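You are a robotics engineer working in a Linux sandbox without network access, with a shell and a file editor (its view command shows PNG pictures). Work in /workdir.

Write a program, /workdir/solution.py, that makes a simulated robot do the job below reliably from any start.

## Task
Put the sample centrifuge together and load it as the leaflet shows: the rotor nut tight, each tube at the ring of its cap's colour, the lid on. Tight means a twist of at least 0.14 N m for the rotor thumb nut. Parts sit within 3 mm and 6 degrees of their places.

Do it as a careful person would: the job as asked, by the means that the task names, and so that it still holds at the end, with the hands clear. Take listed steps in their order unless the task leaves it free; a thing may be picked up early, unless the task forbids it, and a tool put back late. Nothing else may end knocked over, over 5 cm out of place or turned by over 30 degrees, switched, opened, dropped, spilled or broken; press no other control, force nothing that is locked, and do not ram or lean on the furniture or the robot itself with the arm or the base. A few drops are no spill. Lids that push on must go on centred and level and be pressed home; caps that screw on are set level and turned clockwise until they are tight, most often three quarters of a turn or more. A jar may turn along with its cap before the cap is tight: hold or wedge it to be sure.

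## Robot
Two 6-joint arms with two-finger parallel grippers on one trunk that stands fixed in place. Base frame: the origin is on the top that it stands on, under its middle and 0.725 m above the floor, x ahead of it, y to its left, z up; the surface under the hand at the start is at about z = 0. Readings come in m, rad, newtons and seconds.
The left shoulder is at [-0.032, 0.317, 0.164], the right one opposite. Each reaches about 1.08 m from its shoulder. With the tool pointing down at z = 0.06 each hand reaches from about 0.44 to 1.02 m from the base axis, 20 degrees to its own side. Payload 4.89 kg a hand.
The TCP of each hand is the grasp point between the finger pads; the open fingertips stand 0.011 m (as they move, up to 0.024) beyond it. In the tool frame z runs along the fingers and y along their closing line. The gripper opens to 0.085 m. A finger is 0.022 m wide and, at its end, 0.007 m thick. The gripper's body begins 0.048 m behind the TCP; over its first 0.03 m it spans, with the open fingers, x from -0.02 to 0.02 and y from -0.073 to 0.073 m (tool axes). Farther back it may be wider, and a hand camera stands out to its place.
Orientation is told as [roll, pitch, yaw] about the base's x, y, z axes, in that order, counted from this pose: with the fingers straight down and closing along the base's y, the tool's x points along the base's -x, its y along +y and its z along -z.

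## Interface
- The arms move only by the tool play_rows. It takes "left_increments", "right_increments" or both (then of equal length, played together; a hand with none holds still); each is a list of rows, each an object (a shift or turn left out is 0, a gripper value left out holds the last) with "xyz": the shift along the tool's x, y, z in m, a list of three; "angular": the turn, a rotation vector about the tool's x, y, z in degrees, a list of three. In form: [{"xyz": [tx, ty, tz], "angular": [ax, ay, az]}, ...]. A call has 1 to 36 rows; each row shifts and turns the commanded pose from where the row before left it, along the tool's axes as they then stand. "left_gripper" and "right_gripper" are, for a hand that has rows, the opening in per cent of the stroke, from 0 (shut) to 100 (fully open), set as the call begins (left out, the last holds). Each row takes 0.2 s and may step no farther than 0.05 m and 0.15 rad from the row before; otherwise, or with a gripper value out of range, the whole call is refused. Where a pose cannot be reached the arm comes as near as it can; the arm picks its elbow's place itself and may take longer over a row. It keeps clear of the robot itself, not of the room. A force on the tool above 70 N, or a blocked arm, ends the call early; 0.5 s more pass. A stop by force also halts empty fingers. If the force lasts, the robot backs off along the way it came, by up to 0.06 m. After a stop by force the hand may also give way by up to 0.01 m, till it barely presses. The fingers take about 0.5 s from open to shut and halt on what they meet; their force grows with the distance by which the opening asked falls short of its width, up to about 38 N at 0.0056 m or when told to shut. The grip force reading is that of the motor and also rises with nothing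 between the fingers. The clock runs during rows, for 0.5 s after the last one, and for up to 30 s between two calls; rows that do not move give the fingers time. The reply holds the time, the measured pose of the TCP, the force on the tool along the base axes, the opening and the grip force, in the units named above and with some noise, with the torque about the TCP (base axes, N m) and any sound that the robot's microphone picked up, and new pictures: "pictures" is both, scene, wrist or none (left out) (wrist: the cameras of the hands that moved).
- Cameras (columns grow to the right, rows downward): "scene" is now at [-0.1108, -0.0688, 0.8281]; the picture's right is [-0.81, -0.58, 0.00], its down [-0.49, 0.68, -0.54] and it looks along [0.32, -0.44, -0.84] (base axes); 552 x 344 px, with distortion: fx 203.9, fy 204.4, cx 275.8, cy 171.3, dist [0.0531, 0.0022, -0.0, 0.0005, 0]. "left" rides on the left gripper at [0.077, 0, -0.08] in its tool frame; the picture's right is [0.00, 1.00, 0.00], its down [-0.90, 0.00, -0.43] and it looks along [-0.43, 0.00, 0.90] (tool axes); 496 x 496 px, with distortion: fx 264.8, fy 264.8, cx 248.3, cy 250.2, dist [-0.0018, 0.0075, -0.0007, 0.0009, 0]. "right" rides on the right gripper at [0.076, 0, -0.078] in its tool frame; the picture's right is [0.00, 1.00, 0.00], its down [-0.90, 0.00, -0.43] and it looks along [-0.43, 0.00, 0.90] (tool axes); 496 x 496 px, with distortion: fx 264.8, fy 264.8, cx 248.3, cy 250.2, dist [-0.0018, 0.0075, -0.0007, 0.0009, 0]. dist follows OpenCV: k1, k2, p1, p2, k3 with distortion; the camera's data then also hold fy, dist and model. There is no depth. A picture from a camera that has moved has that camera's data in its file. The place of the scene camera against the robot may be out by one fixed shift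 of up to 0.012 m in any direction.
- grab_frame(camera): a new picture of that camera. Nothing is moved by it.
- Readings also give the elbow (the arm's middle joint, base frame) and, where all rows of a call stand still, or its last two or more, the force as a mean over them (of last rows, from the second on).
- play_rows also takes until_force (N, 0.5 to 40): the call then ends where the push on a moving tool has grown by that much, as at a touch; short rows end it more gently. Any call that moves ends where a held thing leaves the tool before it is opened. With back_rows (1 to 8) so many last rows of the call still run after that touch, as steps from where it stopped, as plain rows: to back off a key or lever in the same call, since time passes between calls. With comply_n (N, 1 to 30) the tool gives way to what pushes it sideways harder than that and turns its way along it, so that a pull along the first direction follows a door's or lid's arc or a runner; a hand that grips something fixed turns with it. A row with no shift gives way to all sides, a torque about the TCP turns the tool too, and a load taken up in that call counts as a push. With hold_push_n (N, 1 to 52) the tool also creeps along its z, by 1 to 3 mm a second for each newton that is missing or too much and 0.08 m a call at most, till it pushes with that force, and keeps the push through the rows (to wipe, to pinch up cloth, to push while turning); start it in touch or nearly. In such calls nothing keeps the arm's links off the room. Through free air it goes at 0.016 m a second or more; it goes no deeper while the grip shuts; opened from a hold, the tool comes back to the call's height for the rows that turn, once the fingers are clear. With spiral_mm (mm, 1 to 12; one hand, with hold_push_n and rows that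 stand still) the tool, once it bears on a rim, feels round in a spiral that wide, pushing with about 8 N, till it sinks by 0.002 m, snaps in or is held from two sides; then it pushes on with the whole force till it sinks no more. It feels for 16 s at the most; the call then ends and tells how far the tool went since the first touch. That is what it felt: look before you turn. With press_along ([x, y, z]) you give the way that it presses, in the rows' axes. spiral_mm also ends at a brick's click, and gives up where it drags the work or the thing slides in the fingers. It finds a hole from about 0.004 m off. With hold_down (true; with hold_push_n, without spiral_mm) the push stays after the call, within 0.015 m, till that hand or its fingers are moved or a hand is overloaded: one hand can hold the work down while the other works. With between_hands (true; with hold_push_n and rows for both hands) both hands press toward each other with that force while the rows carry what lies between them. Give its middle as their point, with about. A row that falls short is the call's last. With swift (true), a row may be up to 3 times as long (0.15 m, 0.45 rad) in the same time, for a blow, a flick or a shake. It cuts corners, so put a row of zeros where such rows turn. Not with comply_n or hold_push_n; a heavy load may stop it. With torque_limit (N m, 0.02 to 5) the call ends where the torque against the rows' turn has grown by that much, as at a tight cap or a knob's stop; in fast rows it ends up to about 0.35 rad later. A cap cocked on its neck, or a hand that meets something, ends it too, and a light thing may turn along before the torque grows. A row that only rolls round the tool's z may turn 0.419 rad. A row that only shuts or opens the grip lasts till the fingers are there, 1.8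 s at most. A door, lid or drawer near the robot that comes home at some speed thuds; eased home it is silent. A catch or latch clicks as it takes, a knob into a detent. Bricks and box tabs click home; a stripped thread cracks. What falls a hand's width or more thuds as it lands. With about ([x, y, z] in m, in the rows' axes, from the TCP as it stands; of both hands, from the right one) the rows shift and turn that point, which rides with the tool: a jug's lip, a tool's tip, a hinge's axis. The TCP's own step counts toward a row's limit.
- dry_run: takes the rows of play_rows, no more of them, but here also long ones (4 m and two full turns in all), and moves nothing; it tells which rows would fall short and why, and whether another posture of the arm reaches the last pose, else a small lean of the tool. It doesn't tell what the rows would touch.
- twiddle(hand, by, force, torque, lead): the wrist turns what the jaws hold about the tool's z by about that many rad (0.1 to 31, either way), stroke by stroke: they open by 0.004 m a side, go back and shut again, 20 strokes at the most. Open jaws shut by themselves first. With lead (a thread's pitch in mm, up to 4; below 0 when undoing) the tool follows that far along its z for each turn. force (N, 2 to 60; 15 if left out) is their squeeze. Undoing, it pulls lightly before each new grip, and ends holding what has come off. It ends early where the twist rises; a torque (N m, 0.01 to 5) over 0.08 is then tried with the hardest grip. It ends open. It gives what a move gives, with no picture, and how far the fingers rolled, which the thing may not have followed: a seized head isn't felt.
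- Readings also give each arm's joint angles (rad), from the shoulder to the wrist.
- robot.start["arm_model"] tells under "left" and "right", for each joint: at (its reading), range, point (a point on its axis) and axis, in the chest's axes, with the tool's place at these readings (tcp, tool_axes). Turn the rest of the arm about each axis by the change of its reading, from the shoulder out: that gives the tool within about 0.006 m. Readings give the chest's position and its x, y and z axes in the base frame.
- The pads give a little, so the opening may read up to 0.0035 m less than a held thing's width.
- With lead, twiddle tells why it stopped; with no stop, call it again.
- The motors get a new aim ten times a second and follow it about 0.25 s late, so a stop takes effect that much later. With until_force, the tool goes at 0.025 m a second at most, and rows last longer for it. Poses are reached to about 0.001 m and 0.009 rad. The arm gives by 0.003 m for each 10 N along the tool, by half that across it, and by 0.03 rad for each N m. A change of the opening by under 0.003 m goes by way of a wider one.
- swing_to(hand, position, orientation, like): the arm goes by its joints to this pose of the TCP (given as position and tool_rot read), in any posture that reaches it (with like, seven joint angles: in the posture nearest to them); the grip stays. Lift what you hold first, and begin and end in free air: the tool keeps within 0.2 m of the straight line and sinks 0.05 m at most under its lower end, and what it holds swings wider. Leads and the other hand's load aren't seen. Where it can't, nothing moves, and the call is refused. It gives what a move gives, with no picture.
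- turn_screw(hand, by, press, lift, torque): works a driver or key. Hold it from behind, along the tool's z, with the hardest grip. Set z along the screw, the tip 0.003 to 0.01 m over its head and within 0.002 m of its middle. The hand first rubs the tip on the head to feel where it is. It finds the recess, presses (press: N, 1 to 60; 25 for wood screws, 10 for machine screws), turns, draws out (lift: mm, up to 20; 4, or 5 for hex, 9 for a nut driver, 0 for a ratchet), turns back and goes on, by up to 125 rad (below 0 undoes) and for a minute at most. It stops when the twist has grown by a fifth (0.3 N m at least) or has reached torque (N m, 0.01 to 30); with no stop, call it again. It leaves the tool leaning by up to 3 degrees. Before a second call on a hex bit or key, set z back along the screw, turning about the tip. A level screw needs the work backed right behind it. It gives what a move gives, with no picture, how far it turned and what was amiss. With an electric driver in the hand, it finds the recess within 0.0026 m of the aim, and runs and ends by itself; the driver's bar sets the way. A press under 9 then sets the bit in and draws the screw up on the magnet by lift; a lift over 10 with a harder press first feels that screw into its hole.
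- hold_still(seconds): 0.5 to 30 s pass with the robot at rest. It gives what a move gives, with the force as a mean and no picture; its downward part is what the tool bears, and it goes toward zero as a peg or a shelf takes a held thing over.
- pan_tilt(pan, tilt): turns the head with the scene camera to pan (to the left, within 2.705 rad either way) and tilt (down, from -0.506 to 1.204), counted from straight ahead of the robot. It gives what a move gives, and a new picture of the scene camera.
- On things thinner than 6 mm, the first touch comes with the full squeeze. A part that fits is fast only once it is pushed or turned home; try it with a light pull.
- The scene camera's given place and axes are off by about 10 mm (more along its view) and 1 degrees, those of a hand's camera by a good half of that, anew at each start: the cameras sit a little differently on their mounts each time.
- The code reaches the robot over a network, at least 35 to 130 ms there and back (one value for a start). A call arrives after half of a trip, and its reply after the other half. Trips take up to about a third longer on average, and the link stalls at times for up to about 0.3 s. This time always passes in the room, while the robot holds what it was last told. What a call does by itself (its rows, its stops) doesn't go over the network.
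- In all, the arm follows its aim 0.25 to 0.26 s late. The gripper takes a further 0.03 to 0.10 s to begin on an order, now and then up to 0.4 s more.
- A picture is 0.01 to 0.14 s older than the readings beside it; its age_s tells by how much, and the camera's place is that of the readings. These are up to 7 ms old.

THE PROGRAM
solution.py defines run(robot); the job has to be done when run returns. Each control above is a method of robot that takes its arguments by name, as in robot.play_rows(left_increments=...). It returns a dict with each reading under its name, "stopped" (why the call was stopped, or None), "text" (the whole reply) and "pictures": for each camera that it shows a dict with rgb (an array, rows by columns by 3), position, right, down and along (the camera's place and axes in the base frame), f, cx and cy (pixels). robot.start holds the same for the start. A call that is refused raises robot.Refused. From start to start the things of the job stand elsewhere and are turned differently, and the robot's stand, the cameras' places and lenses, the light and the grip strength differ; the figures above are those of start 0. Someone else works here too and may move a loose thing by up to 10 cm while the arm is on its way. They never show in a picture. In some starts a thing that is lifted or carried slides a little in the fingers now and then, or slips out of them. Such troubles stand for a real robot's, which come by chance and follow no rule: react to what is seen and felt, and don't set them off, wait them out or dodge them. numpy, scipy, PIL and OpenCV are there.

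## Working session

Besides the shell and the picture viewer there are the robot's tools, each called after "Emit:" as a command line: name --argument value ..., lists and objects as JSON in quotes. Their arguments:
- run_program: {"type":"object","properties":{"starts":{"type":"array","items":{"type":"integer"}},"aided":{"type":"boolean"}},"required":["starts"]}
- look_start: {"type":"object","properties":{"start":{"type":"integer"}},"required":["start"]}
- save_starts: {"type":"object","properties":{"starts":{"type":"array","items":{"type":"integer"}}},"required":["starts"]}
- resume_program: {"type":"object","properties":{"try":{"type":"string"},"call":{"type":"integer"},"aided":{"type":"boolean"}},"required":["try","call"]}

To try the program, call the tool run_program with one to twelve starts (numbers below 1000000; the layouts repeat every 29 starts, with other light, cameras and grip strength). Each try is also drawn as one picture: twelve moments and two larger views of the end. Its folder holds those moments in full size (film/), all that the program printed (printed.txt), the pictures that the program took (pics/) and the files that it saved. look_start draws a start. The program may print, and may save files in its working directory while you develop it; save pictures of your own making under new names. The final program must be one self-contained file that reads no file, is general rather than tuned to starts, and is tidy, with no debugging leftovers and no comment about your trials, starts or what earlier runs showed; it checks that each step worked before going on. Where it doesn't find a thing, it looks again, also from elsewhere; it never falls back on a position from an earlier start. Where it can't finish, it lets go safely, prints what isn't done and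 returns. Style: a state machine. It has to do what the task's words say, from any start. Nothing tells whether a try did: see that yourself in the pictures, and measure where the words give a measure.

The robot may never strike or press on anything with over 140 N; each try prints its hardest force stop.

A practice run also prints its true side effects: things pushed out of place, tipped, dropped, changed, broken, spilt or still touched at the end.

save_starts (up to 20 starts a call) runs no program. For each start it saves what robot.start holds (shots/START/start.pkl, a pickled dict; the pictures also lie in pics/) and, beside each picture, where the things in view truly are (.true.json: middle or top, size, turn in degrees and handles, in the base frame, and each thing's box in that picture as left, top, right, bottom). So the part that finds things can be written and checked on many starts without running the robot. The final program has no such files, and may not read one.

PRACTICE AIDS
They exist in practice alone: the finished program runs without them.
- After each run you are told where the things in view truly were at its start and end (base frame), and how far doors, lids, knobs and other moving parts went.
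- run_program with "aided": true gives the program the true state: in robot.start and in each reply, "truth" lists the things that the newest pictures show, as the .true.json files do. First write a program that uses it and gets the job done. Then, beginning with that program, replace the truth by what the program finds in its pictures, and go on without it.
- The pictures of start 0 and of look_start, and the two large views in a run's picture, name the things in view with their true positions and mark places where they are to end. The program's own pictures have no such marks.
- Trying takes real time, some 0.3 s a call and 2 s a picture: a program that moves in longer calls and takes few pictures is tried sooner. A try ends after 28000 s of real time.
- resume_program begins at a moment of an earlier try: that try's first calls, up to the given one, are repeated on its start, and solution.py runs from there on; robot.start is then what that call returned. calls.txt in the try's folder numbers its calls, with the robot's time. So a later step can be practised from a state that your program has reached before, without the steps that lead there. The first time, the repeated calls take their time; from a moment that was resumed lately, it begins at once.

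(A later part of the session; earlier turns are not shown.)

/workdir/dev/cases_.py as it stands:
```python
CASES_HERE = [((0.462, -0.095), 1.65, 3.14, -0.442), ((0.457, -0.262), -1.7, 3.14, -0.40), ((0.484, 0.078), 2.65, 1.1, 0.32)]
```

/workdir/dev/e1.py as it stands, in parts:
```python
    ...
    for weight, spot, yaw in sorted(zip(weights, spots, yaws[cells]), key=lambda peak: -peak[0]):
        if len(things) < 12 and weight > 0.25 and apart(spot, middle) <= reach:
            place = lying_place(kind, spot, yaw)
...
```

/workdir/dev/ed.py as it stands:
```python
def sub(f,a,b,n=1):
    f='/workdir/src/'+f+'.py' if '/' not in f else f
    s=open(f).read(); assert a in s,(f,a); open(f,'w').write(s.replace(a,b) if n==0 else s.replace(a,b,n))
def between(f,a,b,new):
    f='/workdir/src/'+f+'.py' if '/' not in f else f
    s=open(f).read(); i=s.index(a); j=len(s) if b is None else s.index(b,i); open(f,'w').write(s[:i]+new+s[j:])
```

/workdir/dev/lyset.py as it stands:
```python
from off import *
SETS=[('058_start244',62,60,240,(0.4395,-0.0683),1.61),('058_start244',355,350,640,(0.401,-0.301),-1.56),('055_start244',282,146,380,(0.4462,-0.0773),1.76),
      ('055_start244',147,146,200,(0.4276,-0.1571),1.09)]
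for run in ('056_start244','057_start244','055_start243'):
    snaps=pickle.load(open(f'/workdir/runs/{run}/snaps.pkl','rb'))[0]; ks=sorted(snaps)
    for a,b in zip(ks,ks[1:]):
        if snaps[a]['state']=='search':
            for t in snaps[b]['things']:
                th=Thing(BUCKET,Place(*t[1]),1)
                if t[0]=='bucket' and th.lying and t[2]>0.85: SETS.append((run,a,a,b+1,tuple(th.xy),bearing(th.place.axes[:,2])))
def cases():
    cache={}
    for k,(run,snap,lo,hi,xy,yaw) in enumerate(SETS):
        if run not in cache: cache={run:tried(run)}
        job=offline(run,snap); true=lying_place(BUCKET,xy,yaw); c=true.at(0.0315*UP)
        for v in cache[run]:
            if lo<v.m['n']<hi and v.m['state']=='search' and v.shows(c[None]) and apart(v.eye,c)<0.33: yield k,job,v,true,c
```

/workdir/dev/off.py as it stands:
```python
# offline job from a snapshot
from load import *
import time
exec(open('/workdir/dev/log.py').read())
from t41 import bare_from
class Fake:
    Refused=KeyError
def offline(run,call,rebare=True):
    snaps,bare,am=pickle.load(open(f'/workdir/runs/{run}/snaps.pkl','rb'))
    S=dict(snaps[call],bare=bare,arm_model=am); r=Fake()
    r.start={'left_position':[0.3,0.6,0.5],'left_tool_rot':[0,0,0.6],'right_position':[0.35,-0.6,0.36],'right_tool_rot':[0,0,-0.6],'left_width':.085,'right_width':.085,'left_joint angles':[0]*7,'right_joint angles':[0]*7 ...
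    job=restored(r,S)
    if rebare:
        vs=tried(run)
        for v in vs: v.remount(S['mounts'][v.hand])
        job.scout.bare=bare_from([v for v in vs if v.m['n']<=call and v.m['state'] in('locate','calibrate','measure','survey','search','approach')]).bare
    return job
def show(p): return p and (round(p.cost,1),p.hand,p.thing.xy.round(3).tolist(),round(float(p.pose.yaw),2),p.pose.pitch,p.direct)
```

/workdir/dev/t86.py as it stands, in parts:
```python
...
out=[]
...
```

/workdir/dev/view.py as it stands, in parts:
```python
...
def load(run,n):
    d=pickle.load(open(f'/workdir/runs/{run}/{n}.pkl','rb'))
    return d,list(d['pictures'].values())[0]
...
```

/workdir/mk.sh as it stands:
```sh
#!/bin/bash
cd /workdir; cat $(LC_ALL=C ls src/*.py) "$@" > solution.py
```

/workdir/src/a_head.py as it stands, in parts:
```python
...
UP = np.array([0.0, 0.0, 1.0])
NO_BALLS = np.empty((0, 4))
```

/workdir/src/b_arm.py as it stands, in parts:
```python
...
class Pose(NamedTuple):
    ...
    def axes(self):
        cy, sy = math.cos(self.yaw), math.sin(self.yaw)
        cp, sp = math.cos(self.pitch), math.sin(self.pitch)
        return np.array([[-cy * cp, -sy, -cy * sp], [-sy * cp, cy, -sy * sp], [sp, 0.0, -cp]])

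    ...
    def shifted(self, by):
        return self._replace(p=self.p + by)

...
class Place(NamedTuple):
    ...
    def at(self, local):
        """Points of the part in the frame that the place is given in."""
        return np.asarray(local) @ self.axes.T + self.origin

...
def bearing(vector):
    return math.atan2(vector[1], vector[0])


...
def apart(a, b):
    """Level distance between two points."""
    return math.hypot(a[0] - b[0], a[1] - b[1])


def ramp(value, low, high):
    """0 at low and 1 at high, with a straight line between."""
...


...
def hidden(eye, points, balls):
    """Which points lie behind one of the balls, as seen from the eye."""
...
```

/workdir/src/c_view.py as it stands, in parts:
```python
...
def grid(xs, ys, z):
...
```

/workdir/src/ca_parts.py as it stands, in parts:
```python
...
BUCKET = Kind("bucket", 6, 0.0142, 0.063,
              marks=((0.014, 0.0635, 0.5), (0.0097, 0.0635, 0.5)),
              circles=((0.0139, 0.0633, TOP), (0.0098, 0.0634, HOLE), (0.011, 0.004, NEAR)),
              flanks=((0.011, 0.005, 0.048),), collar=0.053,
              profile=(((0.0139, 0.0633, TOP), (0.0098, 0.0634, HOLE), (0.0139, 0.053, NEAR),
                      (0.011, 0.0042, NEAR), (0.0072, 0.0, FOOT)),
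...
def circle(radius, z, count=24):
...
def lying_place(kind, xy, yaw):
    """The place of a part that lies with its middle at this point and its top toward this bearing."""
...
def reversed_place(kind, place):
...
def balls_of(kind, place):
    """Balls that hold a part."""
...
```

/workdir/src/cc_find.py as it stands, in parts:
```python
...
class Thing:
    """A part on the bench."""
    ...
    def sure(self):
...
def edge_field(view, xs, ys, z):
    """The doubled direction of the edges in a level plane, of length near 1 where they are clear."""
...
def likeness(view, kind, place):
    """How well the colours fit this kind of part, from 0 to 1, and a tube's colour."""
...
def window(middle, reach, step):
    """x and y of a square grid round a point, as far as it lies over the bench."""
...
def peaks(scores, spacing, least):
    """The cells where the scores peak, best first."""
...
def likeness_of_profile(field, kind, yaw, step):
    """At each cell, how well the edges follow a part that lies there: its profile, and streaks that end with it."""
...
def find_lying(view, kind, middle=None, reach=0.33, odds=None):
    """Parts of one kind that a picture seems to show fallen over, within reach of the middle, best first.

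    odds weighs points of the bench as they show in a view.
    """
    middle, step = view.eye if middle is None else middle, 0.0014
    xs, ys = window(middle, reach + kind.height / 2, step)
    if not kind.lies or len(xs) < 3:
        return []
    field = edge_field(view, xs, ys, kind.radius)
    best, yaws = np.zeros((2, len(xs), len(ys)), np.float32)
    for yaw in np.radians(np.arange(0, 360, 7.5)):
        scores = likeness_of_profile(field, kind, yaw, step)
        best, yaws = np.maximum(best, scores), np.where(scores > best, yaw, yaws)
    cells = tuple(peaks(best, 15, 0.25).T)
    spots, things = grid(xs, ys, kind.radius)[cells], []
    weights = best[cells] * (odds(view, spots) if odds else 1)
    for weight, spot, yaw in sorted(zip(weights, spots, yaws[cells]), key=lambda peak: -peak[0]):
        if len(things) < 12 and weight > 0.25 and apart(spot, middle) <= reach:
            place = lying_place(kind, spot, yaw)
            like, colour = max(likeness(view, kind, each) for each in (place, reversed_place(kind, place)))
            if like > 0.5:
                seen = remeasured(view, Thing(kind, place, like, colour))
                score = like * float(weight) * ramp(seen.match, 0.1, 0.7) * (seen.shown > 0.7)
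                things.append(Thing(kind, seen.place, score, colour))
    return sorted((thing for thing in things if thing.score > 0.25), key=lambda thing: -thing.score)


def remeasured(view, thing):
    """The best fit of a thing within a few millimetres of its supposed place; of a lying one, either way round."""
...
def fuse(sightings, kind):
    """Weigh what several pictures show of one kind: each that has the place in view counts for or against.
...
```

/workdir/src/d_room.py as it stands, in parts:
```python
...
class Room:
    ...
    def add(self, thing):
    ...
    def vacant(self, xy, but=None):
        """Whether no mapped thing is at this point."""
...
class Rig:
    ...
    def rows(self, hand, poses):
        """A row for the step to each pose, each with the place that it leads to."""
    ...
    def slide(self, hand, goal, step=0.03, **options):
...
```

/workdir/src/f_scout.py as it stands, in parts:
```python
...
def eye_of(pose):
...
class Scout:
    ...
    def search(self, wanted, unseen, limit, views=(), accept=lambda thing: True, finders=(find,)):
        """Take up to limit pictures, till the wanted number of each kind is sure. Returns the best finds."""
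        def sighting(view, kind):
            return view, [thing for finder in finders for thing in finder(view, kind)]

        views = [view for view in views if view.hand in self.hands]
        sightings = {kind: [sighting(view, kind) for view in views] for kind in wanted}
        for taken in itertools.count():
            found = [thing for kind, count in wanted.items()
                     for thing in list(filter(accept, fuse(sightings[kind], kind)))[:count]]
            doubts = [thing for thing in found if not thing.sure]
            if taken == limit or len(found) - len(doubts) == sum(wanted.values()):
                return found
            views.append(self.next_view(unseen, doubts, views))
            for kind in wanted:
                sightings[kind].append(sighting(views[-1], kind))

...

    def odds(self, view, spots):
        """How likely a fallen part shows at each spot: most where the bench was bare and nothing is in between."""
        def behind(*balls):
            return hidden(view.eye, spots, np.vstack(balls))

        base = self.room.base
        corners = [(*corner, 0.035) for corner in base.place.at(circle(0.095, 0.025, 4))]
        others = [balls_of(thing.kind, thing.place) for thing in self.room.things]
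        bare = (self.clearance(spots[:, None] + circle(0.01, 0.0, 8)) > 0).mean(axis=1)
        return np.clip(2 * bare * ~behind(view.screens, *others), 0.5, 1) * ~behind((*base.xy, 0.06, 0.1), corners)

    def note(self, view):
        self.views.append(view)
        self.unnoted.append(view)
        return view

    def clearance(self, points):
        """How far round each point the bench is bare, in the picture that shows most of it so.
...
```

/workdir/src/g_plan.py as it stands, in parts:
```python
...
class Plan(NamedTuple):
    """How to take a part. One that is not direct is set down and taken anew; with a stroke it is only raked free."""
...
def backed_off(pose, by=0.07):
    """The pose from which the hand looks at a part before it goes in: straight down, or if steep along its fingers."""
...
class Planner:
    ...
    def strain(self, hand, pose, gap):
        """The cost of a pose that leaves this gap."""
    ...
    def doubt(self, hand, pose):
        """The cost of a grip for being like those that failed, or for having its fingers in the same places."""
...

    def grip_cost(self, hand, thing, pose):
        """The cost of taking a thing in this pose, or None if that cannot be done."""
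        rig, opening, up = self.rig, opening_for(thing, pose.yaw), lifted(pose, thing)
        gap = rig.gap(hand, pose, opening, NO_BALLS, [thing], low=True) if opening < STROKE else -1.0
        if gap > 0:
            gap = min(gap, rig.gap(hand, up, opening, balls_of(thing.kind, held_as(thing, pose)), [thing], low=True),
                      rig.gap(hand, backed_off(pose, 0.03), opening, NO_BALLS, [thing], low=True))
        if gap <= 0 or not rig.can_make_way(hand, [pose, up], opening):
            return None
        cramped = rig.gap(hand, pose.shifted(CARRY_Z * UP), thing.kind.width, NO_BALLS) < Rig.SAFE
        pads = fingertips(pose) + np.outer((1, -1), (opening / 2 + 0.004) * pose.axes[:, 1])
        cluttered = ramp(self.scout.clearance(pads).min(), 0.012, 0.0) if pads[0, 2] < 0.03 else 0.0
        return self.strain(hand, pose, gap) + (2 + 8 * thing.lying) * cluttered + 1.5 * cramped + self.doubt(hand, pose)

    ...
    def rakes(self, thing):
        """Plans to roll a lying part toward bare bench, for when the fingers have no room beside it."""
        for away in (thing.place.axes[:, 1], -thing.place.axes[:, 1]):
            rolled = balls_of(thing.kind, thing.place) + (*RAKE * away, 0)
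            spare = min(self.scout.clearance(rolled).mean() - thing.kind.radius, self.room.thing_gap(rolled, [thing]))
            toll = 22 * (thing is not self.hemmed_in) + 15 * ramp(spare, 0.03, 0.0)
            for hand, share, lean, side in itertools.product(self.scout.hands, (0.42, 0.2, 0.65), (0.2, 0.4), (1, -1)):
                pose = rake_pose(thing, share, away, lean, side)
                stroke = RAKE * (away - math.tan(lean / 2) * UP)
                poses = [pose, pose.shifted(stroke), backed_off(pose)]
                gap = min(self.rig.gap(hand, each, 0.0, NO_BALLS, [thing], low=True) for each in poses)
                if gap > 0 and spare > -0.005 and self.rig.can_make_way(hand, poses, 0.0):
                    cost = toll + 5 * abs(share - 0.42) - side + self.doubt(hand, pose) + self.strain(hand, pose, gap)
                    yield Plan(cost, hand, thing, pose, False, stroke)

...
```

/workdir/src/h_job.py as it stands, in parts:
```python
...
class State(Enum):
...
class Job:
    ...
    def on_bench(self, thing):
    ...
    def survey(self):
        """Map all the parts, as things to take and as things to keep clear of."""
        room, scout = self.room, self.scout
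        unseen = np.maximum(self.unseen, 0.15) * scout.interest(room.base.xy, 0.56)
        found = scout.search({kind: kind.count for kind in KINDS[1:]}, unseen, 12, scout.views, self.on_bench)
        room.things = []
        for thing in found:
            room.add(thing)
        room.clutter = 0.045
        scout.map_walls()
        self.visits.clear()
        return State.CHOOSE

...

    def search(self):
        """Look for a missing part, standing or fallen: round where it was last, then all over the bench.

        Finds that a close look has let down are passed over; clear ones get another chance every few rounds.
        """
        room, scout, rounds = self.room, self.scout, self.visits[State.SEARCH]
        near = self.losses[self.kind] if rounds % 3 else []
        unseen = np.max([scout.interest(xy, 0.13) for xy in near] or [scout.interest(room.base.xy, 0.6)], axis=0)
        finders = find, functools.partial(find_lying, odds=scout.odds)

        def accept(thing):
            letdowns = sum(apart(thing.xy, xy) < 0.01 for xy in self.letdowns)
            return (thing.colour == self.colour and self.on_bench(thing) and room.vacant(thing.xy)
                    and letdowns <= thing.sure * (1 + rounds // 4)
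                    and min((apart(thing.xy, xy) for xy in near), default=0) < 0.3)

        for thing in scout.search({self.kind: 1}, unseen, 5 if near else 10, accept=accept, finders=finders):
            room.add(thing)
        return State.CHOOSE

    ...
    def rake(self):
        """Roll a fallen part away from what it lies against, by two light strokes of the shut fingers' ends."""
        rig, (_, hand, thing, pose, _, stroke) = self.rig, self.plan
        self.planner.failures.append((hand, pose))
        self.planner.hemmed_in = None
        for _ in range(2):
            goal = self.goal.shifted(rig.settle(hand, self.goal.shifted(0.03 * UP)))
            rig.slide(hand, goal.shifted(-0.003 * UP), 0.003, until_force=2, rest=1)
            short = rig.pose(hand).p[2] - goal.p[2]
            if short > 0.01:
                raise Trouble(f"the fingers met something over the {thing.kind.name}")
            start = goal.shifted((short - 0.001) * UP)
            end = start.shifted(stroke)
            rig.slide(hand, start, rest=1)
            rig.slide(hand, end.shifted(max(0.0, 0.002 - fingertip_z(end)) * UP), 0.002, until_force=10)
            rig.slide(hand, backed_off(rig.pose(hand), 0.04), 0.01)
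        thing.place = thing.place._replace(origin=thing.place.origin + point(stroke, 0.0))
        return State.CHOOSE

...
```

```bash
cd /workdir; cat src/c_view.py src/cb_fit.py; grep -n "def hidden" -A14 src/b_arm.py
```

```text
# ---------------------------------------------------------------- pictures

def camera_of(picture):
    """The place that a picture gives for its camera."""
    u, _, vt = np.linalg.svd(np.column_stack([picture[k] for k in ("right", "down", "along")]))
    return Place(np.array(picture["position"], float), u @ vt)


def doubled_edges(tones, faint):
    """Twice the direction across the edges of a picture, as two parts of a vector that is near 1 at clear edges."""
    along_columns, along_rows = (cv2.Sobel(tones, cv2.CV_32F, *order, scale=1 / 8) for order in ((1, 0), (0, 1)))
    real, imaginary = (along_columns ** 2 - along_rows ** 2).sum(2), (2 * along_columns * along_rows).sum(2)
    return np.array([real, imaginary]) / (np.hypot(real, imaginary) + faint)


def derived(method):
    """A property for a large image that is worked out on demand and kept for the last few views only."""
    return property(functools.lru_cache(maxsize=6)(method))


class View:
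    """A picture and its camera. mount is the camera's shift and turn from its given place."""

    def __init__(self, picture, given, mount=(0.0,) * 6, tool=None, opening=STROKE, hand=None, screens=NO_BALLS):
        self.picture, self.given, self.tool = picture, given, tool
        self.opening, self.hand, self.screens = opening, hand, screens
        self.remount(np.array(mount))

    def remount(self, mount):
        self.mount = mount
        self.eye, self.axes = self.given.changed(mount)
        self.open_to_view = self.without_gripper()

    @derived
    def rgb(self):
        """The picture without its colour cast, the plain grey of the bench being about 1."""
        rgb = np.asarray(self.picture["rgb"], np.float32)
        pixels = rgb[::4, ::4].reshape(-1, 3)
        high, low = pixels.max(1), pixels.min(1)
        grey = pixels[(high > 50) & (high < 250) & (low > 0.68 * high)]
        if len(grey) < 100:
            return rgb / 128
        level = grey.mean(1, keepdims=True)
        return (rgb / (np.median(grey / level, axis=0) * np.median(level))).astype(np.float32)

    @derived
    def tones(self):
        return cv2.GaussianBlur(np.sqrt(self.rgb + 0.05), (0, 0), 0.7)

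    @derived
    def edges(self):
        return [cv2.GaussianBlur(part * self.open_to_view, (0, 0), 1.2) for part in doubled_edges(self.tones, 2e-4)]

    def without_gripper(self):
        """Mask of the pixels that the hand's own fingers leave free."""
        mask = np.ones(np.shape(self.picture["rgb"])[:2], np.uint8)
        mask[:4] = 0
        if self.tool is not None:
            origin, axes = self.tool
            half = self.opening / 2
            tip = TIP - 0.0125 * max(0.0, (self.opening - 0.03) / 0.055) ** 2
            pad = [(0.0115, half - 0.0005, tip + 0.001), (0.0115, half + 0.009, tip + 0.001),
                   (0.0115, half - 0.0005, tip - 0.04), (0.014, half + 0.024, tip - 0.04)]
            knuckle = [(0.02, half - 0.002, tip - 0.042), (0.02, half + 0.028, tip - 0.042),
                       (0.02, 0.0, -0.06), (0.02, 0.08, -0.06)]
            palm = [(0.02, 0.0, -0.046), (0.02, 0.03, -0.046), (0.03, 0.0, -0.09), (0.03, 0.05, -0.09)]
            for part, side in itertools.product((pad, knuckle, palm), (1, -1)):
                corners = np.vstack([np.multiply(part, (x, side, 1)) for x in (1, -1)])
                pixels = self.project(corners @ axes.T + origin).astype(np.int32)
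                cv2.fillConvexPoly(mask, cv2.convexHull(pixels), 0)
        return cv2.erode(mask, np.ones((5, 5), np.uint8), borderValue=0)

    def project(self, points, camera=None):
        """Pixels (column, row) of points of the base frame."""
        eye, axes = camera or (self.eye, self.axes)
        local = (points - eye) @ axes
        depth = np.maximum(local[..., 2], 0.2 * np.hypot(local[..., 0], local[..., 1]) + 1e-6)
        x, y = local[..., 0] / depth, local[..., 1] / depth
        picture = self.picture
        k1, k2, p1, p2, k3 = picture.get("dist", np.zeros(5))
        r2 = np.minimum(x * x + y * y, 4.0)
        gain = 1 + r2 * (k1 + r2 * (k2 + r2 * k3))
        column = picture["f"] * (x * gain + 2 * p1 * x * y + p2 * (r2 + 2 * x * x))
        row = picture.get("fy", picture["f"]) * (y * gain + p1 * (r2 + 2 * y * y) + 2 * p2 * x * y)
        return np.stack([column + picture["cx"], row + picture["cy"]], axis=-1)

    def ground(self, pixel, z):
        """The point at height z that a pixel shows, neglecting the slight distortion."""
        picture = self.picture
        ray = self.axes @ [(pixel[0] - picture["cx"]) / picture["f"],
                           (pixel[1] - picture["cy"]) / picture["f"], 1.0]
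        return self.eye + ray * (z - self.eye[2]) / min(ray[2], -1e-3)

    def free(self, pixels):
        """Whether these pixels lie in the picture and clear of the fingers."""
        rows, columns = self.open_to_view.shape
        column = np.clip(np.rint(pixels[..., 0]), 0, columns - 1).astype(int)
        row = np.clip(np.rint(pixels[..., 1]), 0, rows - 1).astype(int)
        return self.open_to_view[row, column] > 0

    def shows(self, points):
        """Whether all of these points are in view, with no part of the robot before them."""
        return self.free(self.project(points)).all() and not hidden(self.eye, points, self.screens).any()

    def roughness(self, points):
        """The strength of the picture's edges at a two-dimensional array of points."""
        pixels = self.project(points).astype(np.float32)
        left, right, above, below = (cv2.remap(self.tones, pixels + np.float32(step), None, cv2.INTER_LINEAR)
                                     for step in ((-1.5, 0), (1.5, 0), (0, -1.5), (0, 1.5)))
        return np.sqrt(((right - left) ** 2 + (below - above) ** 2).sum(-1))

    def colours(self, points):
        """Colours at a two-dimensional array of points, and whether each is in view."""
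        pixels = self.project(points).astype(np.float32)
        return cv2.remap(self.rgb, pixels[..., 0], pixels[..., 1], cv2.INTER_LINEAR), self.free(pixels)


def grid(xs, ys, z):
    x, y = np.meshgrid(xs, ys, indexing="ij")
    return np.stack([x, y, np.full_like(x, z)], axis=-1)


def wall_foot(views, points, axis):
    """The coordinate at which long runs of the walls' blue begin along the rows of this grid, or None."""
    starts = []
    for view in views:
        rgb, seen = view.colours(points)
        blue = seen & (rgb[..., 0] < 0.4 * rgb[..., 2]) & (rgb[..., 2] > 0.12)
        long_run = np.lib.stride_tricks.sliding_window_view(blue, 14, axis=1).all(axis=2)
        found = np.sort(long_run.argmax(axis=1)[long_run.any(axis=1)])
        if len(found) >= 8:
            starts.append(found[5])
    return points[0, median_low(starts), axis] if starts else None


# ---------------------------------------------------------------- measuring by edges

PAD_EDGES = np.array([[(0.0107, 0.0450, 0.0081), (0.0107, 0.0485, 0.0081)],
                      [(0.0080, 0.0425, 0.0105), (-0.005, 0.0425, 0.0105)],
                      [(-0.0107, 0.04265, 0.003), (-0.0107, 0.04265, -0.022)]])     # of an open finger, tool frame


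class Fit(NamedTuple):
    place: Place
    mount: np.ndarray
    match: float        # share of the outline in view that lies on edges of the pictures
    shown: float        # share of the outline that is in view
    hits: int           # how many points of the outline lie on edges


def nearest_edges(view, camera, points, tangents, reach):
    """For points of an outline: the edge pixel across each, the normal there, and whether that edge is clear."""
    pixels = view.project(points, camera)
    along = view.project(points + 1e-4 * tangents, camera) - pixels
    normals = along[:, ::-1] * (-1, 1) / (np.linalg.norm(along, axis=1, keepdims=True) + 1e-9)
    steps = np.arange(-reach - 1.5, reach + 1.6, 0.25)
    across = (pixels[:, None] + steps[:, None] * normals[:, None]).astype(np.float32)
    colours = cv2.remap(view.tones, across[..., 0], across[..., 1], cv2.INTER_LINEAR)
    slopes, steps = np.linalg.norm(colours[:, 8:] - colours[:, :-8], axis=2), steps[4:-4]
    before, here, after = slopes[:, :-4], slopes[:, 2:-2], slopes[:, 4:]
    crests = np.where((here >= before) & (here >= after), here * (1 - 0.6 * (steps[2:-2] / reach) ** 2), 0)
    best = (np.arange(len(points)), crests.argmax(axis=1))
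    bend = np.minimum(before[best] - 2 * here[best] + after[best], -1e-9)
    offsets = steps[2:-2][best[1]] + np.clip(0.25 * (before[best] - after[best]) / bend, -0.25, 0.25)
    return pixels + offsets[:, None] * normals, normals, crests[best] > 0.03


def support(view, kind, place, changes):
    """For each of many changes of a place, how well the picture's edges run along the part's outline."""
    points, tangents = outline(kind, (view.eye - place.origin) @ place.axes)
    if not len(points):
        return np.zeros(len(changes))
    turns, pivot = Rotation.from_rotvec(changes[:, 3:]).inv().as_matrix(), kind.hold * UP
    pixels, ahead = (view.project(place.at((local - pivot) @ turns + pivot + changes[:, None, :3])).astype(np.float32)
                     for local in (points, points + 1e-3 * tangents))
    angle = 2 * np.arctan2(*np.moveaxis(ahead - pixels, -1, 0))
    real, imaginary = (cv2.remap(part, pixels, None, cv2.INTER_LINEAR) for part in view.edges)
    return (real * np.cos(angle) - imaginary * np.sin(angle)).mean(axis=1)


def likely_fits(view, kind, place, changes, slack):
    """The fits that start from the most promising of these changes of a place."""
    scores = support(view, kind, place, changes)
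    scale = np.where(np.greater(slack, 0), slack, 1.0)
    for _ in range(5):
        change = changes[scores.argmax()]
        scores[np.abs((changes - change) / scale).max(axis=1) < 1.2] = -1
        yield fit([view], kind, place.changed(change, kind.hold), slack, reaches=(3, 2, 1.5))


def pad_outline(view):
    """Points and tangents of the edges of the wide open fingers."""
    starts, ends = view.tool.at(np.vstack([PAD_EDGES, PAD_EDGES * (1, -1, 1)]).swapaxes(0, 1))
    tangents = (ends - starts) / np.linalg.norm(ends - starts, axis=1, keepdims=True)
    return np.vstack(np.linspace(starts, ends, 10)), np.tile(tangents, (10, 1))


def fit(views, kind, place, slack, mount_slack=None, reaches=(4, 2.5, 1.5), above=-1.0):
    """Fit a part's outline, as far as it is above the given z, to pictures.

    slack tells how far the place may be off, in shifts along and turns about the part's axes.
    With mount_slack, the mount of the camera that took all the pictures is fitted too, also by the open fingers.
    """
    slack = np.concatenate([slack, np.zeros(6) if mount_slack is None else mount_slack])
    free = np.flatnonzero(slack)

    def model(values):
        change = np.zeros(12)
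        change[free] = values * slack[free]
        return place.changed(change[:6], kind.hold), [view.mount + change[6:] for view in views]

    def misses(values, matches):
        guess, mounts = model(values)
        return np.concatenate([
            ((views[index].project(guess.at(points) if on_part else points, views[index].given.changed(mounts[index]))
              - pixels) * normals).sum(1) for index, on_part, points, pixels, normals in matches])

    values = np.zeros(len(free))
    for reach in reaches:
        guess, mounts = model(values)
        matches, shown = [], []
        for index, view in enumerate(views):
            camera = view.given.changed(mounts[index])
            points, tangents = outline(kind, (camera.origin - guess.origin) @ guess.axes)
            if not len(points):
                return Fit(guess, mounts[0], 0.0, 0.0, 0)
            high = guess.at(points)[:, 2] > above
            pixels, normals, found = nearest_edges(view, camera, guess.at(points), tangents @ guess.axes.T, reach)
            seen = view.free(view.project(guess.at(points), camera))
            found &= seen & high
            matches.append((index, True, points[found], pixels[found], normals[found]))
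            shown.extend(seen[high])
            if mount_slack is not None:
                points, tangents = pad_outline(view)
                pixels, normals, found = nearest_edges(view, camera, points, tangents, reach)
                matches.append((index, False, points[found], pixels[found], normals[found]))
        for _ in range(4 if len(free) else 0):
            miss = misses(values, matches)
            slopes = np.column_stack([(misses(values + 1e-3 * unit, matches) - miss) / 1e-3
                                      for unit in np.eye(len(free))])
            weights = 1 / ((reach / 4) ** 2 + miss ** 2)
            values = values - np.linalg.solve(slopes.T * weights @ slopes + np.eye(len(free)),
                                              slopes.T * weights @ miss + values)
    guess, mounts = model(values)
    hits = np.count_nonzero(np.abs(misses(values, [match for match in matches if match[1]])) < 0.7)
    return Fit(guess, mounts[0], hits / max(sum(shown), 1), float(np.mean(shown)), hits)
102:def hidden(eye, points, balls):
103-    """Which points lie behind one of the balls, as seen from the eye."""
104-    rays = points - eye
105-    length = np.linalg.norm(rays, axis=1, keepdims=True)
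106-    centres = balls[:, :3] - eye
107-    ahead = (rays / length) @ centres.T
108-    along = np.clip(ahead, 0, length)
109-    return ((centres ** 2).sum(1) - 2 * along * ahead + along ** 2 < balls[:, 3] ** 2).any(axis=1)
110-
111-
112-def placed(balls, pose):
113-    """Balls given in the tool frame, in the base frame."""
114-    return np.column_stack([balls[:, :3] @ pose.axes.T + pose.p, balls[:, 3]])
115-
116-
```

```bash
cd /workdir/dev; cat > t87.py <<'EOF'
from lyset import *
import sys
part=int(sys.argv[1]); out=[]
for n,(k,job,view,true,c) in enumerate(cases()):
    if n%2!=part: continue
    kind=BUCKET; step=0.0014; sc=job.scout
    xs, ys = window(view.eye, 0.33 + kind.height / 2, step)
    field = edge_field(view, xs, ys, kind.radius)
    best, yaws = np.zeros((2, len(xs), len(ys)), np.float32)
    for yaw in np.radians(np.arange(0, 360, 7.5)):
        scores = likeness_of_profile(field, kind, yaw, step)
        best, yaws = np.maximum(best, scores), np.where(scores > best, yaw, yaws)
    cells=tuple(peaks(best,15,0.25).T); spots=grid(xs,ys,kind.radius)[cells]; o=sc.odds(view,spots); raw=best[cells]; ys_=yaws[cells]
    bare=(sc.clearance(spots[:, None] + circle(0.01, 0.0, 8)) > 0).mean(axis=1)
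    bare3=(sc.clearance(spots[:, None] + circle(0.03, 0.0, 12)) > 0).mean(axis=1)
    beh=hidden(view.eye,spots,np.vstack([view.screens,*[balls_of(t.kind,t.place) for t in job.room.things]]))
    d=np.linalg.norm(spots[:,:2]-c[:2],axis=1); w=raw*(o>0)*(0.6+0.4*np.minimum(1,3*bare3))*np.where(beh,0.6,1)*(np.linalg.norm(spots[:,:2]-view.eye[:2],axis=1)<0.33)
    order=list(np.argsort(-w)); rows=[]
    for i in order:
        if w[i]<=0 or (len(rows)>=20 and d[i]>0.012): continue
        place=lying_place(kind,spots[i],ys_[i]); like=max(likeness(view,kind,e) for e in (place,reversed_place(kind,place)))[0]
        if like<=0.5: continue
        r=remeasured(view,Thing(kind,place,1))
        rows.append(dict(xy=r.place.at(0.0315*UP)[:2],yaw=bearing(r.place.axes[:,2]),raw=raw[i],odds=o[i],bare=bare[i],bare3=bare3[i],beh=beh[i],like=like,match=r.match,shown=r.shown,rank=len(rows),d=apart(r.place.at(0.0315*UP),c),bench=job.on_bench(Thing(kind,r.place,1)),vac=job.room.vacant(r.place.at(0.0315*UP)[:2])))
    out.append(dict(k=k,n=view.m['n'],eye=view.eye,c=c,rows=rows))
pickle.dump(out,open(f't87_{part}.pkl','wb'))
EOF
(time (OMP_NUM_THREADS=1 python3 t87.py 0 & OMP_NUM_THREADS=1 python3 t87.py 1; wait)) 2>&1 | tail -5
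```

```text
real	6m59.365s
user	13m33.495s
sys	0m3.383s
```

```bash
cd /workdir/dev; cat > t88.py <<'EOF'
import pickle,numpy as np
D=pickle.load(open('t87_0.pkl','rb'))+pickle.load(open('t87_1.pkl','rb'))
print(len(D),'views')
T=[dict(r,k=v['k']) for v in D for r in v['rows'] if r['d']<0.008]; F=[dict(r,k=v['k']) for v in D for r in v['rows'] if r['d']>0.03 and r['bench'] and r['vac']]
print(len(T),len(F))
q=lambda a:np.round(np.percentile(a,[5,25,50,75,95,99]),2)
for key in ('raw','match','bare','bare3','shown','rank','like'): print(key,q([r[key] for r in T]),q([r[key] for r in F]))
print('beh',np.mean([r['beh'] for r in T]),np.mean([r['beh'] for r in F]))
for k in sorted({v['k'] for v in D}):
    t=[r for r in T if r['k']==k]
    print(k,sum(v['k']==k for v in D),len(t),*([f"{key} {np.round(np.percentile([r[key] for r in t],[10,50,90]),2)}" for key in ('raw','match','bare','bare3','rank')] if t else []))
for m in (0.5,0.55,0.6,0.65,0.7,0.75): print(m,sum(r['match']>m and r['shown']>0.7 for r in T),sum(r['match']>m and r['shown']>0.7 for r in F))
EOF
python3 t88.py
```

```text
154 views
113 2800
raw [0.41 0.52 0.61 0.76 0.92 1.03] [0.44 0.49 0.53 0.58 0.67 0.75]
match [0.46 0.58 0.68 0.74 0.84 0.87] [0.18 0.28 0.35 0.42 0.53 0.61]
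bare [0.   0.62 1.   1.   1.   1.  ] [0.   0.   0.25 1.   1.   1.  ]
bare3 [0.   0.58 0.67 0.92 1.   1.  ] [0.   0.   0.5  0.83 1.   1.  ]
shown [1. 1. 1. 1. 1. 1.] [0.86 1.   1.   1.   1.   1.  ]
rank [ 0.  0.  2. 11. 20. 20.] [ 1.  5. 10. 15. 18. 19.]
like [1. 1. 1. 1. 1. 1.] [1. 1. 1. 1. 1. 1.]
beh 0.017699115044247787 0.0007142857142857143
0 39 24 raw [0.42 0.54 0.63] match [0.44 0.64 0.77] bare [0. 0. 0.] bare3 [0. 0. 0.] rank [ 0.3 11.5 20. ]
1 49 32 raw [0.41 0.59 0.81] match [0.59 0.71 0.79] bare [0.89 1.   1.  ] bare3 [0.67 0.67 0.67] rank [ 0.   2.5 20. ]
2 27 20 raw [0.47 0.57 0.62] match [0.49 0.6  0.74] bare [1. 1. 1.] bare3 [0.75 0.88 0.92] rank [ 0.9  3.5 18.1]
3 9 8 raw [0.56 0.61 0.68] match [0.49 0.64 0.73] bare [1. 1. 1.] bare3 [0.92 0.96 1.  ] rank [0.  1.  5.6]
4 3 3 raw [0.61 0.7  0.73] match [0.72 0.76 0.77] bare [0.88 0.88 0.88] bare3 [0.68 0.75 0.88] rank [0.2 1.  2.6]
5 3 3 raw [0.71 0.79 0.81] match [0.67 0.68 0.75] bare [1. 1. 1.] bare3 [1. 1. 1.] rank [0.2 1.  1.8]
6 3 3 raw [0.82 0.9  0.91] match [0.59 0.81 0.84] bare [1. 1. 1.] bare3 [0.75 0.75 0.75] rank [0.  0.  0.8]
7 3 3 raw [0.63 0.7  0.76] match [0.6  0.71 0.81] bare [0. 0. 0.] bare3 [0. 0. 0.] rank [0.  0.  2.4]
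8 4 3 raw [0.69 0.85 1.  ] match [0.72 0.76 0.81] bare [0.42 0.62 0.72] bare3 [0.83 0.83 0.9 ] rank [0. 0. 0.]
9 2 2 raw [0.77 0.82 0.88] match [0.64 0.67 0.7 ] bare [1. 1. 1.] bare3 [1. 1. 1.] rank [0. 0. 0.]
10 2 2 raw [0.92 0.92 0.92] match [0.6  0.65 0.7 ] bare [1. 1. 1.] bare3 [1. 1. 1.] rank [0. 0. 0.]
11 3 3 raw [0.74 0.83 0.84] match [0.75 0.83 0.84] bare [0.68 0.88 0.98] bare3 [0.62 0.75 0.82] rank [0.  0.  0.8]
12 2 2 raw [0.77 0.8  0.83] match [0.73 0.79 0.86] bare [1. 1. 1.] bare3 [0.67 0.67 0.67] rank [0. 0. 0.]
13 4 4 raw [0.66 0.95 1.1 ] match [0.38 0.53 0.71] bare [1. 1. 1.] bare3 [1. 1. 1.] rank [0.  0.5 8. ]
14 1 1 raw [0.97 0.97 0.97] match [0.71 0.71 0.71] bare [1. 1. 1.] bare3 [1. 1. 1.] rank [11. 11. 11.]
0.5 98 183
0.55 93 76
0.6 80 24
0.65 65 9
0.7 52 5
0.75 26 2
```

```bash
cd /workdir/dev; cat > t89.py <<'EOF'
from lyset import *
from scipy.optimize import minimize
D=pickle.load(open('t87_0.pkl','rb'))+pickle.load(open('t87_1.pkl','rb')); R={(v['k'],v['n']):v for v in D}
T=[r for v in D for r in v['rows'] if r['d']<0.008]; F=[r for v in D for r in v['rows'] if r['d']>0.03 and r['bench'] and r['vac']]
X=np.array([[1,r['raw'],r['match'],r['bare3'],r['bare']] for r in T+F]); y=np.r_[np.ones(len(T)),np.zeros(len(F))]
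print(minimize(lambda w:np.logaddexp(0,-(2*y-1)*(X@w)).sum(),np.zeros(5)).x)
V={}
for k,job,view,true,c in cases(): V.setdefault(k,[]).append((view,c,R[k,view.m['n']]['rows']))
w2=lambda r:r['raw']*(0.8+0.2*min(1,2*r['bare']))*(0.6 if r['beh'] else 1)
forms={'old':lambda r:r['raw']*r['odds']*ramp(r['match'],0.1,0.7),
 'soft':lambda r:w2(r)*ramp(r['match'],0.1,0.7),
 'a':lambda r:min(1,1.6*r['match']+0.5*w2(r)-0.7),
 'b':lambda r:min(1,1.6*r['match']+0.5*w2(r)-0.75),
 'c':lambda r:min(1,1.5*r['match']+0.4*w2(r)-0.6),
 'd':lambda r:min(1,2*r['match']+0.5*w2(r)-0.95),
 'e':lambda r:ramp(r['match']+0.3*w2(r),0.45,1.05),
 'f':lambda r:ramp(r['match']+0.3*w2(r),0.45,1.1),
}
for name,f in forms.items():
  for top in (12,20):
    first=sure=fs=n=0; per={}
    for k,vs in V.items():
        S=[(v,sorted([Thing(BUCKET,lying_place(BUCKET,r['xy'],r['yaw']),f(r)) for r in rows if r['rank']<top and r['shown']>0.7 and r['bench'] and r['vac'] and f(r)>0.25],key=lambda t:-t.score)) for v,c,rows in vs]
        for i in range(0,max(1,len(S)-2),2):
            fu=fuse(S[i:i+4],BUCKET); n+=1; ok=bool(fu) and apart(fu[0].xy,vs[0][1])<0.012
            first+=ok; sure+=ok and fu[0].sure; fs+=any(t.sure and apart(t.xy,vs[0][1])>0.02 for t in fu); per[k]=per.get(k,0)+ok
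    print(name,top,n,'first',first,'sure',sure,'false sure',fs,[int(x) for x in per.values()])
EOF
time python3 t89.py
```

```text
[-13.9174   0.5029  20.4742  -4.861    5.3512]
old 12 71 first 39 sure 11 false sure 1 [0, 18, 7, 4, 1, 1, 1, 1, 1, 1, 1, 1, 1, 1, 0]
old 20 71 first 40 sure 12 false sure 1 [0, 18, 8, 4, 1, 1, 1, 1, 1, 1, 1, 1, 1, 1, 0]
soft 12 71 first 41 sure 11 false sure 1 [2, 18, 7, 4, 1, 1, 1, 1, 1, 1, 1, 1, 1, 1, 0]
soft 20 71 first 42 sure 12 false sure 1 [2, 18, 8, 4, 1, 1, 1, 1, 1, 1, 1, 1, 1, 1, 0]
a 12 71 first 47 sure 19 false sure 4 [5, 21, 7, 4, 1, 1, 1, 1, 1, 1, 1, 1, 1, 1, 0]
a 20 71 first 48 sure 21 false sure 4 [6, 20, 8, 4, 1, 1, 1, 1, 1, 1, 1, 1, 1, 1, 0]
b 12 71 first 48 sure 15 false sure 4 [6, 21, 7, 4, 1, 1, 1, 1, 1, 1, 1, 1, 1, 1, 0]
b 20 71 first 47 sure 16 false sure 4 [6, 20, 7, 4, 1, 1, 1, 1, 1, 1, 1, 1, 1, 1, 0]
c 12 71 first 46 sure 16 false sure 4 [5, 20, 7, 4, 1, 1, 1, 1, 1, 1, 1, 1, 1, 1, 0]
c 20 71 first 47 sure 18 false sure 4 [6, 19, 8, 4, 1, 1, 1, 1, 1, 1, 1, 1, 1, 1, 0]
d 12 71 first 49 sure 18 false sure 4 [6, 21, 8, 4, 1, 1, 1, 1, 1, 1, 1, 1, 1, 1, 0]
d 20 71 first 49 sure 20 false sure 4 [7, 20, 8, 4, 1, 1, 1, 1, 1, 1, 1, 1, 1, 1, 0]
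e 12 71 first 48 sure 19 false sure 4 [6, 21, 7, 4, 1, 1, 1, 1, 1, 1, 1, 1, 1, 1, 0]
e 20 71 first 48 sure 21 false sure 4 [6, 20, 8, 4, 1, 1, 1, 1, 1, 1, 1, 1, 1, 1, 0]
f 12 71 first 48 sure 15 false sure 4 [6, 21, 7, 4, 1, 1, 1, 1, 1, 1, 1, 1, 1, 1, 0]
f 20 71 first 47 sure 16 false sure 4 [6, 20, 7, 4, 1, 1, 1, 1, 1, 1, 1, 1, 1, 1, 0]
real	0m56.474s
user	0m58.882s
sys	0m1.554s
```

```bash
cd /workdir/dev; cat >> t88.py <<'EOF'
print('---')
from collections import Counter
print(Counter((r['k'],*np.round(r['xy']*50).astype(int).tolist()) for r in F if r['match']>0.57).most_common(16))
for k in (0,2,3): print(k,[(np.round((v['eye']-v['c'])[:2],2).tolist(),[(r['rank'],round(float(r['raw']),2),round(float(r['match']),2)) for r in v['rows'] if r['d']<0.012]) for v in sorted(D,key=lambda v:v['n']) if v['k']==k][:14])
EOF
python3 t88.py | sed -n '/---/,$p'; python3 -c "
from lyset import *
for s in SETS: print(s[0],s[1],np.round(s[4],3))" | tr '\n' ';'
```

```text
---
[((0, 28, -13), 6), ((2, 21, -8), 6), ((0, 28, -14), 4), ((3, 22, -4), 4), ((2, 28, -13), 3), ((0, 27, -13), 2), ((1, 28, -2), 2), ((4, 23, -14), 2), ((0, 29, -12), 1), ((0, 14, -9), 1), ((1, 14, -10), 1), ((1, 13, -17), 1), ((2, 13, -17), 1), ((6, 25, -22), 1), ((6, 13, -9), 1), ((0, 29, -13), 1)]
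0 [([0.02, 0.01], [(20, 0.39, 0.72)]), ([0.04, -0.13], [(17, 0.55, 0.43), (18, 0.54, 0.56)]), ([-0.12, -0.08], []), ([-0.12, 0.21], []), ([-0.12, -0.28], []), ([0.03, -0.03], [(20, 0.48, 0.64)]), ([-0.06, 0.07], [(8, 0.54, 0.77)]), ([-0.06, -0.19], [(0, 0.64, 0.77)]), ([-0.02, 0.21], [(1, 0.62, 0.63)]), ([-0.12, -0.18], [(19, 0.48, 0.58)]), ([-0.17, 0.27], []), ([-0.22, -0.08], []), ([0.03, -0.04], [(20, 0.5, 0.73)]), ([-0.28, 0.07], [])]
2 [([-0.03, -0.08], [(20, 0.46, 0.78)]), ([-0.07, -0.22], [(3, 0.63, 0.59)]), ([-0.13, 0.02], []), ([-0.03, 0.13], [(2, 0.54, 0.68)]), ([-0.02, -0.07], [(9, 0.54, 0.54)]), ([0.03, -0.22], [(15, 0.53, 0.5), (19, 0.51, 0.35)]), ([-0.12, 0.03], []), ([-0.09, -0.16], [(2, 0.59, 0.65)]), ([-0.03, 0.12], [(7, 0.47, 0.64)]), ([0.03, -0.12], [(19, 0.5, 0.47)]), ([-0.09, -0.06], [(2, 0.62, 0.55)]), ([-0.19, -0.16], [(3, 0.61, 0.54)]), ([0.01, 0.02], [(18, 0.44, 0.45)]), ([-0.13, -0.27], [(6, 0.52, 0.69)])]
3 [([-0.01, 0.0], [(0, 0.68, 0.76)]), ([-0.05, -0.14], [(1, 0.68, 0.66), (19, 0.52, 0.4)]), ([-0.11, 0.1], [(2, 0.62, 0.5)]), ([-0.01, 0.21], [(5, 0.53, 0.62)]), ([-0.0, 0.01], [(1, 0.62, 0.72)]), ([0.05, -0.14], [(1, 0.74, 0.62)]), ([-0.11, 0.11], [(0, 0.58, 0.47)]), ([-0.07, -0.08], [(7, 0.57, 0.72)]), ([-0.01, 0.2], [(0, 0.59, 0.63)])]
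058_start244 62 [ 0.44  -0.068];058_start244 355 [ 0.401 -0.301];055_start244 282 [ 0.446 -0.077];055_start244 147 [ 0.428 -0.157];056_start244 69 [ 0.459 -0.072];056_start244 139 [ 0.456 -0.287];056_start244 172 [0.478 0.111];057_start244 20 [ 0.457 -0.073];057_start244 96 [ 0.482 -0.29 ];057_start244 122 [ 0.422 -0.309];057_start244 161 [ 0.492 -0.243];057_start244 223 [0.482 0.114];057_start244 285 [ 0.518 -0.201];055_start243 120 [ 0.392 -0.697];055_start243 184 [ 0.392 -0.697];
```

```bash
cd /workdir/dev; cat > e60.py <<'EOF'
from ed import *
sub('cc_find','if len(things) < 12 and weight > 0.25','if len(things) < 16 and weight > 0.25')
sub('cc_find','score = like * float(weight) * ramp(seen.match, 0.1, 0.7) * (seen.shown > 0.7)','score = like * ramp(seen.match + 0.3 * weight, 0.45, 1.05) * (seen.shown > 0.7)')
between('f_scout','    def odds(self','    def note(self','''    def in_sight(self, eye, spots, screens=NO_BALLS, but=None):
        """How well a part at each spot shows: not at all behind the centrifuge, in part behind other things."""
        base = self.room.base
        solid = [(*base.xy, 0.06, 0.1), *((*corner, 0.035) for corner in base.place.at(circle(0.095, 0.025, 4)))]
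        others = [balls_of(thing.kind, thing.place) for thing in self.room.things if thing is not but]
        return ~hidden(eye, spots, np.array(solid)) * (1 - 0.4 * hidden(eye, spots, np.vstack([screens, *others])))

    def odds(self, view, spots):
        """How likely a fallen part shows at each spot: most where the bench was bare and nothing is in between."""
        bare = (self.clearance(spots[:, None] + circle(0.01, 0.0, 8)) > 0).mean(axis=1)
        return np.minimum(0.8 + 0.4 * bare, 1) * self.in_sight(view.eye, spots, view.screens)

''')
between('f_scout','    def search(self','        views = [view for view in views if','''    def search(self, wanted, unseen, limit, views=(), credit=lambda thing: 1, finders=(find,)):
        """Take up to limit pictures, till the wanted number of each kind is sure. Returns the best finds.

        credit tells what share of its score a find keeps.
        """
        def sighting(view, kind):
            return view, [thing for finder in finders for thing in finder(view, kind)]

        def best(kind):
            things = [replace(thing, score=thing.score * credit(thing)) for thing in fuse(sightings[kind], kind)]
            return sorted((thing for thing in things if thing.score > 0), key=lambda thing: -thing.score)[:wanted[kind]]

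''')
sub('f_scout','''            found = [thing for kind, count in wanted.items()
                     for thing in list(filter(accept, fuse(sightings[kind], kind)))[:count]]
''','''            found = [thing for kind in wanted for thing in best(kind)]
''')
between('h_job','        def accept(thing):','            room.add(thing)\n        return State.CHOOSE\n\n    def inspect','''        def credit(thing):
            possible = (thing.colour == self.colour and self.on_bench(thing) and room.vacant(thing.xy)
                        and min((apart(thing.xy, xy) for xy in near), default=0) < 0.3)
            return possible * 0.3 ** sum(apart(thing.xy, xy) < 0.01 for xy in self.letdowns)

        for thing in scout.search({self.kind: 1}, unseen, 5 if near else 10, credit=credit, finders=finders):
''')
sub('h_job','Finds that a close look has let down are passed over; clear ones get another chance every few rounds.','A find counts for less each time that a close look has let it down.')
sub('g_plan','''    def grip_cost(self''','''    def blindness(self, thing, pose):
        """The cost of a pose from above which other things hide a lying part."""
        if not thing.lying:
            return 0.0
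        spots = balls_of(thing.kind, thing.place)[:, :3]
        return 15 * (1 - self.scout.in_sight(eye_of(backed_off(pose)), spots, but=thing).mean())

    def grip_cost(self''')
sub('g_plan','''        return self.strain(hand, pose, gap) + (2 + 8 * thing.lying) * cluttered + 1.5 * cramped + self.doubt(hand, pose)''',
'''        return (self.strain(hand, pose, gap) + (2 + 8 * thing.lying) * cluttered + 1.5 * cramped
                + self.doubt(hand, pose) + self.blindness(thing, pose))''')
sub('g_plan','''yield Plan(cost, hand, thing, pose, False, stroke)''','''yield Plan(cost + self.blindness(thing, pose), hand, thing, pose, False, stroke)''')
sub('h_job','rig.slide(hand, goal.shifted(-0.003 * UP), 0.003, until_force=2, rest=1)','rig.slide(hand, goal.shifted(-0.006 * UP), 0.003, until_force=2, rest=1)')
sub('h_job','start = goal.shifted((short - 0.001) * UP)','start = goal.shifted((short - 0.0015) * UP)')
EOF
python3 e60.py; cd ..; cat src/a_head.py; grep -n "accept" src/*.py
```

```text
"""Assemble and load the sample centrifuge with two arms.

The leaflet's order is rotor, clamp washer, thumb nut, six buckets, six tubes, lid.
A state machine (class Job) takes each part through find, grip, carry, fit and check.
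All places come from the hand cameras, whose mounts are calibrated on the rotor first.
Lengths are in metres, angles in radians.
"""
import functools
import heapq
import itertools
import math
from collections import Counter
from dataclasses import dataclass
from enum import Enum, auto
from statistics import median_low
from typing import NamedTuple

import cv2
import numpy as np
from scipy.ndimage import distance_transform_edt, label, maximum_filter
from scipy.optimize import least_squares, linear_sum_assignment
from scipy.spatial.transform import Rotation

HANDS = ("left", "right")
UP = np.array([0.0, 0.0, 1.0])
NO_BALLS = np.empty((0, 4))
```

```bash
cd /workdir; sed -i 's/^from dataclasses import dataclass$/from dataclasses import dataclass, replace/' src/a_head.py; python3 dev/snap.py 055_start244 118 choose; ./mk.sh dev/log.py dev/snap_.py dev/topple.py dev/cases_.py; awk 'length>120{print FILENAME": "FNR}' src/*.py; python3 -m pyflakes solution.py 2>&1 | head
```

```text
approach [('bucket', 0)]
python3.13: No module named pyflakes
```

Emit:
resume_program --try "055_start244" --call 118

```text
start 244: the program ran to its end; ended at 1331 s after 343 calls; force stops 0; side effects: none; picture: runs/059_start244/film.png
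truly, at the start (base frame, m): rotor middle [0.288, 0.159, 0.013], turned -69.0 degrees; clamp washer middle [0.244, 0.354, 0.005], turned -50.0 degrees; steel bucket middle [0.484, 0.077, 0.032], turned -130.0 degrees; red capped tube middle [0.368, -0.329, 0.056], turned -89.0 degrees; steel bucket middle [0.457, -0.262, 0.032], turned 63.0 degrees; blue capped tube middle [0.365, -0.206, 0.056], turned -89.0 degrees; steel bucket middle [0.463, -0.095, 0.032], turned -167.0 degrees; yellow capped tube middle [0.366, -0.247, 0.056], turned -89.0 degrees; steel bucket middle [0.334, -0.493, 0.032], turned 57.0 degrees; red capped tube middle [0.37, -0.411, 0.056], turned -89.0 degrees; steel bucket middle [0.487, -0.189, 0.032], turned 57.0 degrees; blue capped tube middle [0.367, -0.288, 0.056], turned -89.0 degrees; steel bucket middle [0.503, -0.414, 0.032], turned 159.0 degrees; yellow capped tube middle [0.369, -0.37, 0.056], turned -89.0 degrees; dome lid middle [0.508, 0.215, 0.05], turned -88.0 degrees; rotor thumb nut middle [0.068, 0.258, 0.008], turned 140.0 degrees
truly, at the end (base frame, m): rotor middle [0.33, -0.04, 0.116], turned -89.0 degrees; clamp washer middle [0.33, -0.04, 0.134], turned -30.0 degrees; steel bucket middle [0.355, -0.081, 0.09], turned -93.0 degrees; red capped tube middle [0.363, -0.329, 0.056], turned -90.0 degrees; steel bucket middle [0.284, -0.042, 0.09], turned -36.0 degrees; blue capped tube middle [0.363, -0.206, 0.056], turned -90.0 degrees; steel bucket middle [0.376, -0.039, 0.09], turned -178.0 degrees; yellow capped tube middle [0.363, -0.247, 0.056], turned -90.0 degrees; steel bucket middle [0.334, -0.493, 0.032], turned 57.0 degrees; red capped tube middle [0.365, -0.411, 0.056], turned -89.0 degrees; steel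 bucket middle [0.487, -0.189, 0.032], turned 57.0 degrees; blue capped tube middle [0.363, -0.288, 0.056], turned -90.0 degrees; steel bucket middle [0.503, -0.414, 0.032], turned 159.0 degrees; yellow capped tube middle [0.364, -0.37, 0.056], turned -89.0 degrees; dome lid middle [0.508, 0.215, 0.05], turned -88.0 degrees; rotor thumb nut middle [0.33, -0.04, 0.146], turned 125.0 degrees
lies at [ 0.4835 -0.0726] 1.5 push 0.042
lies at [ 0.4438 -0.0676] 1.62 push 0.002
lies at [ 0.511  -0.2841] -1.39 push 0.113
lies at [ 0.4713 -0.2941] -1.54 push 0.072
lies at [ 0.4339 -0.2981] -1.67 push 0.035
lies at [0.4633 0.0815] 2.65 push 0.037
Done: the centrifuge is loaded and shut.
calls 343 time 1330.9 pics 60 cpu 169 MB 373
```

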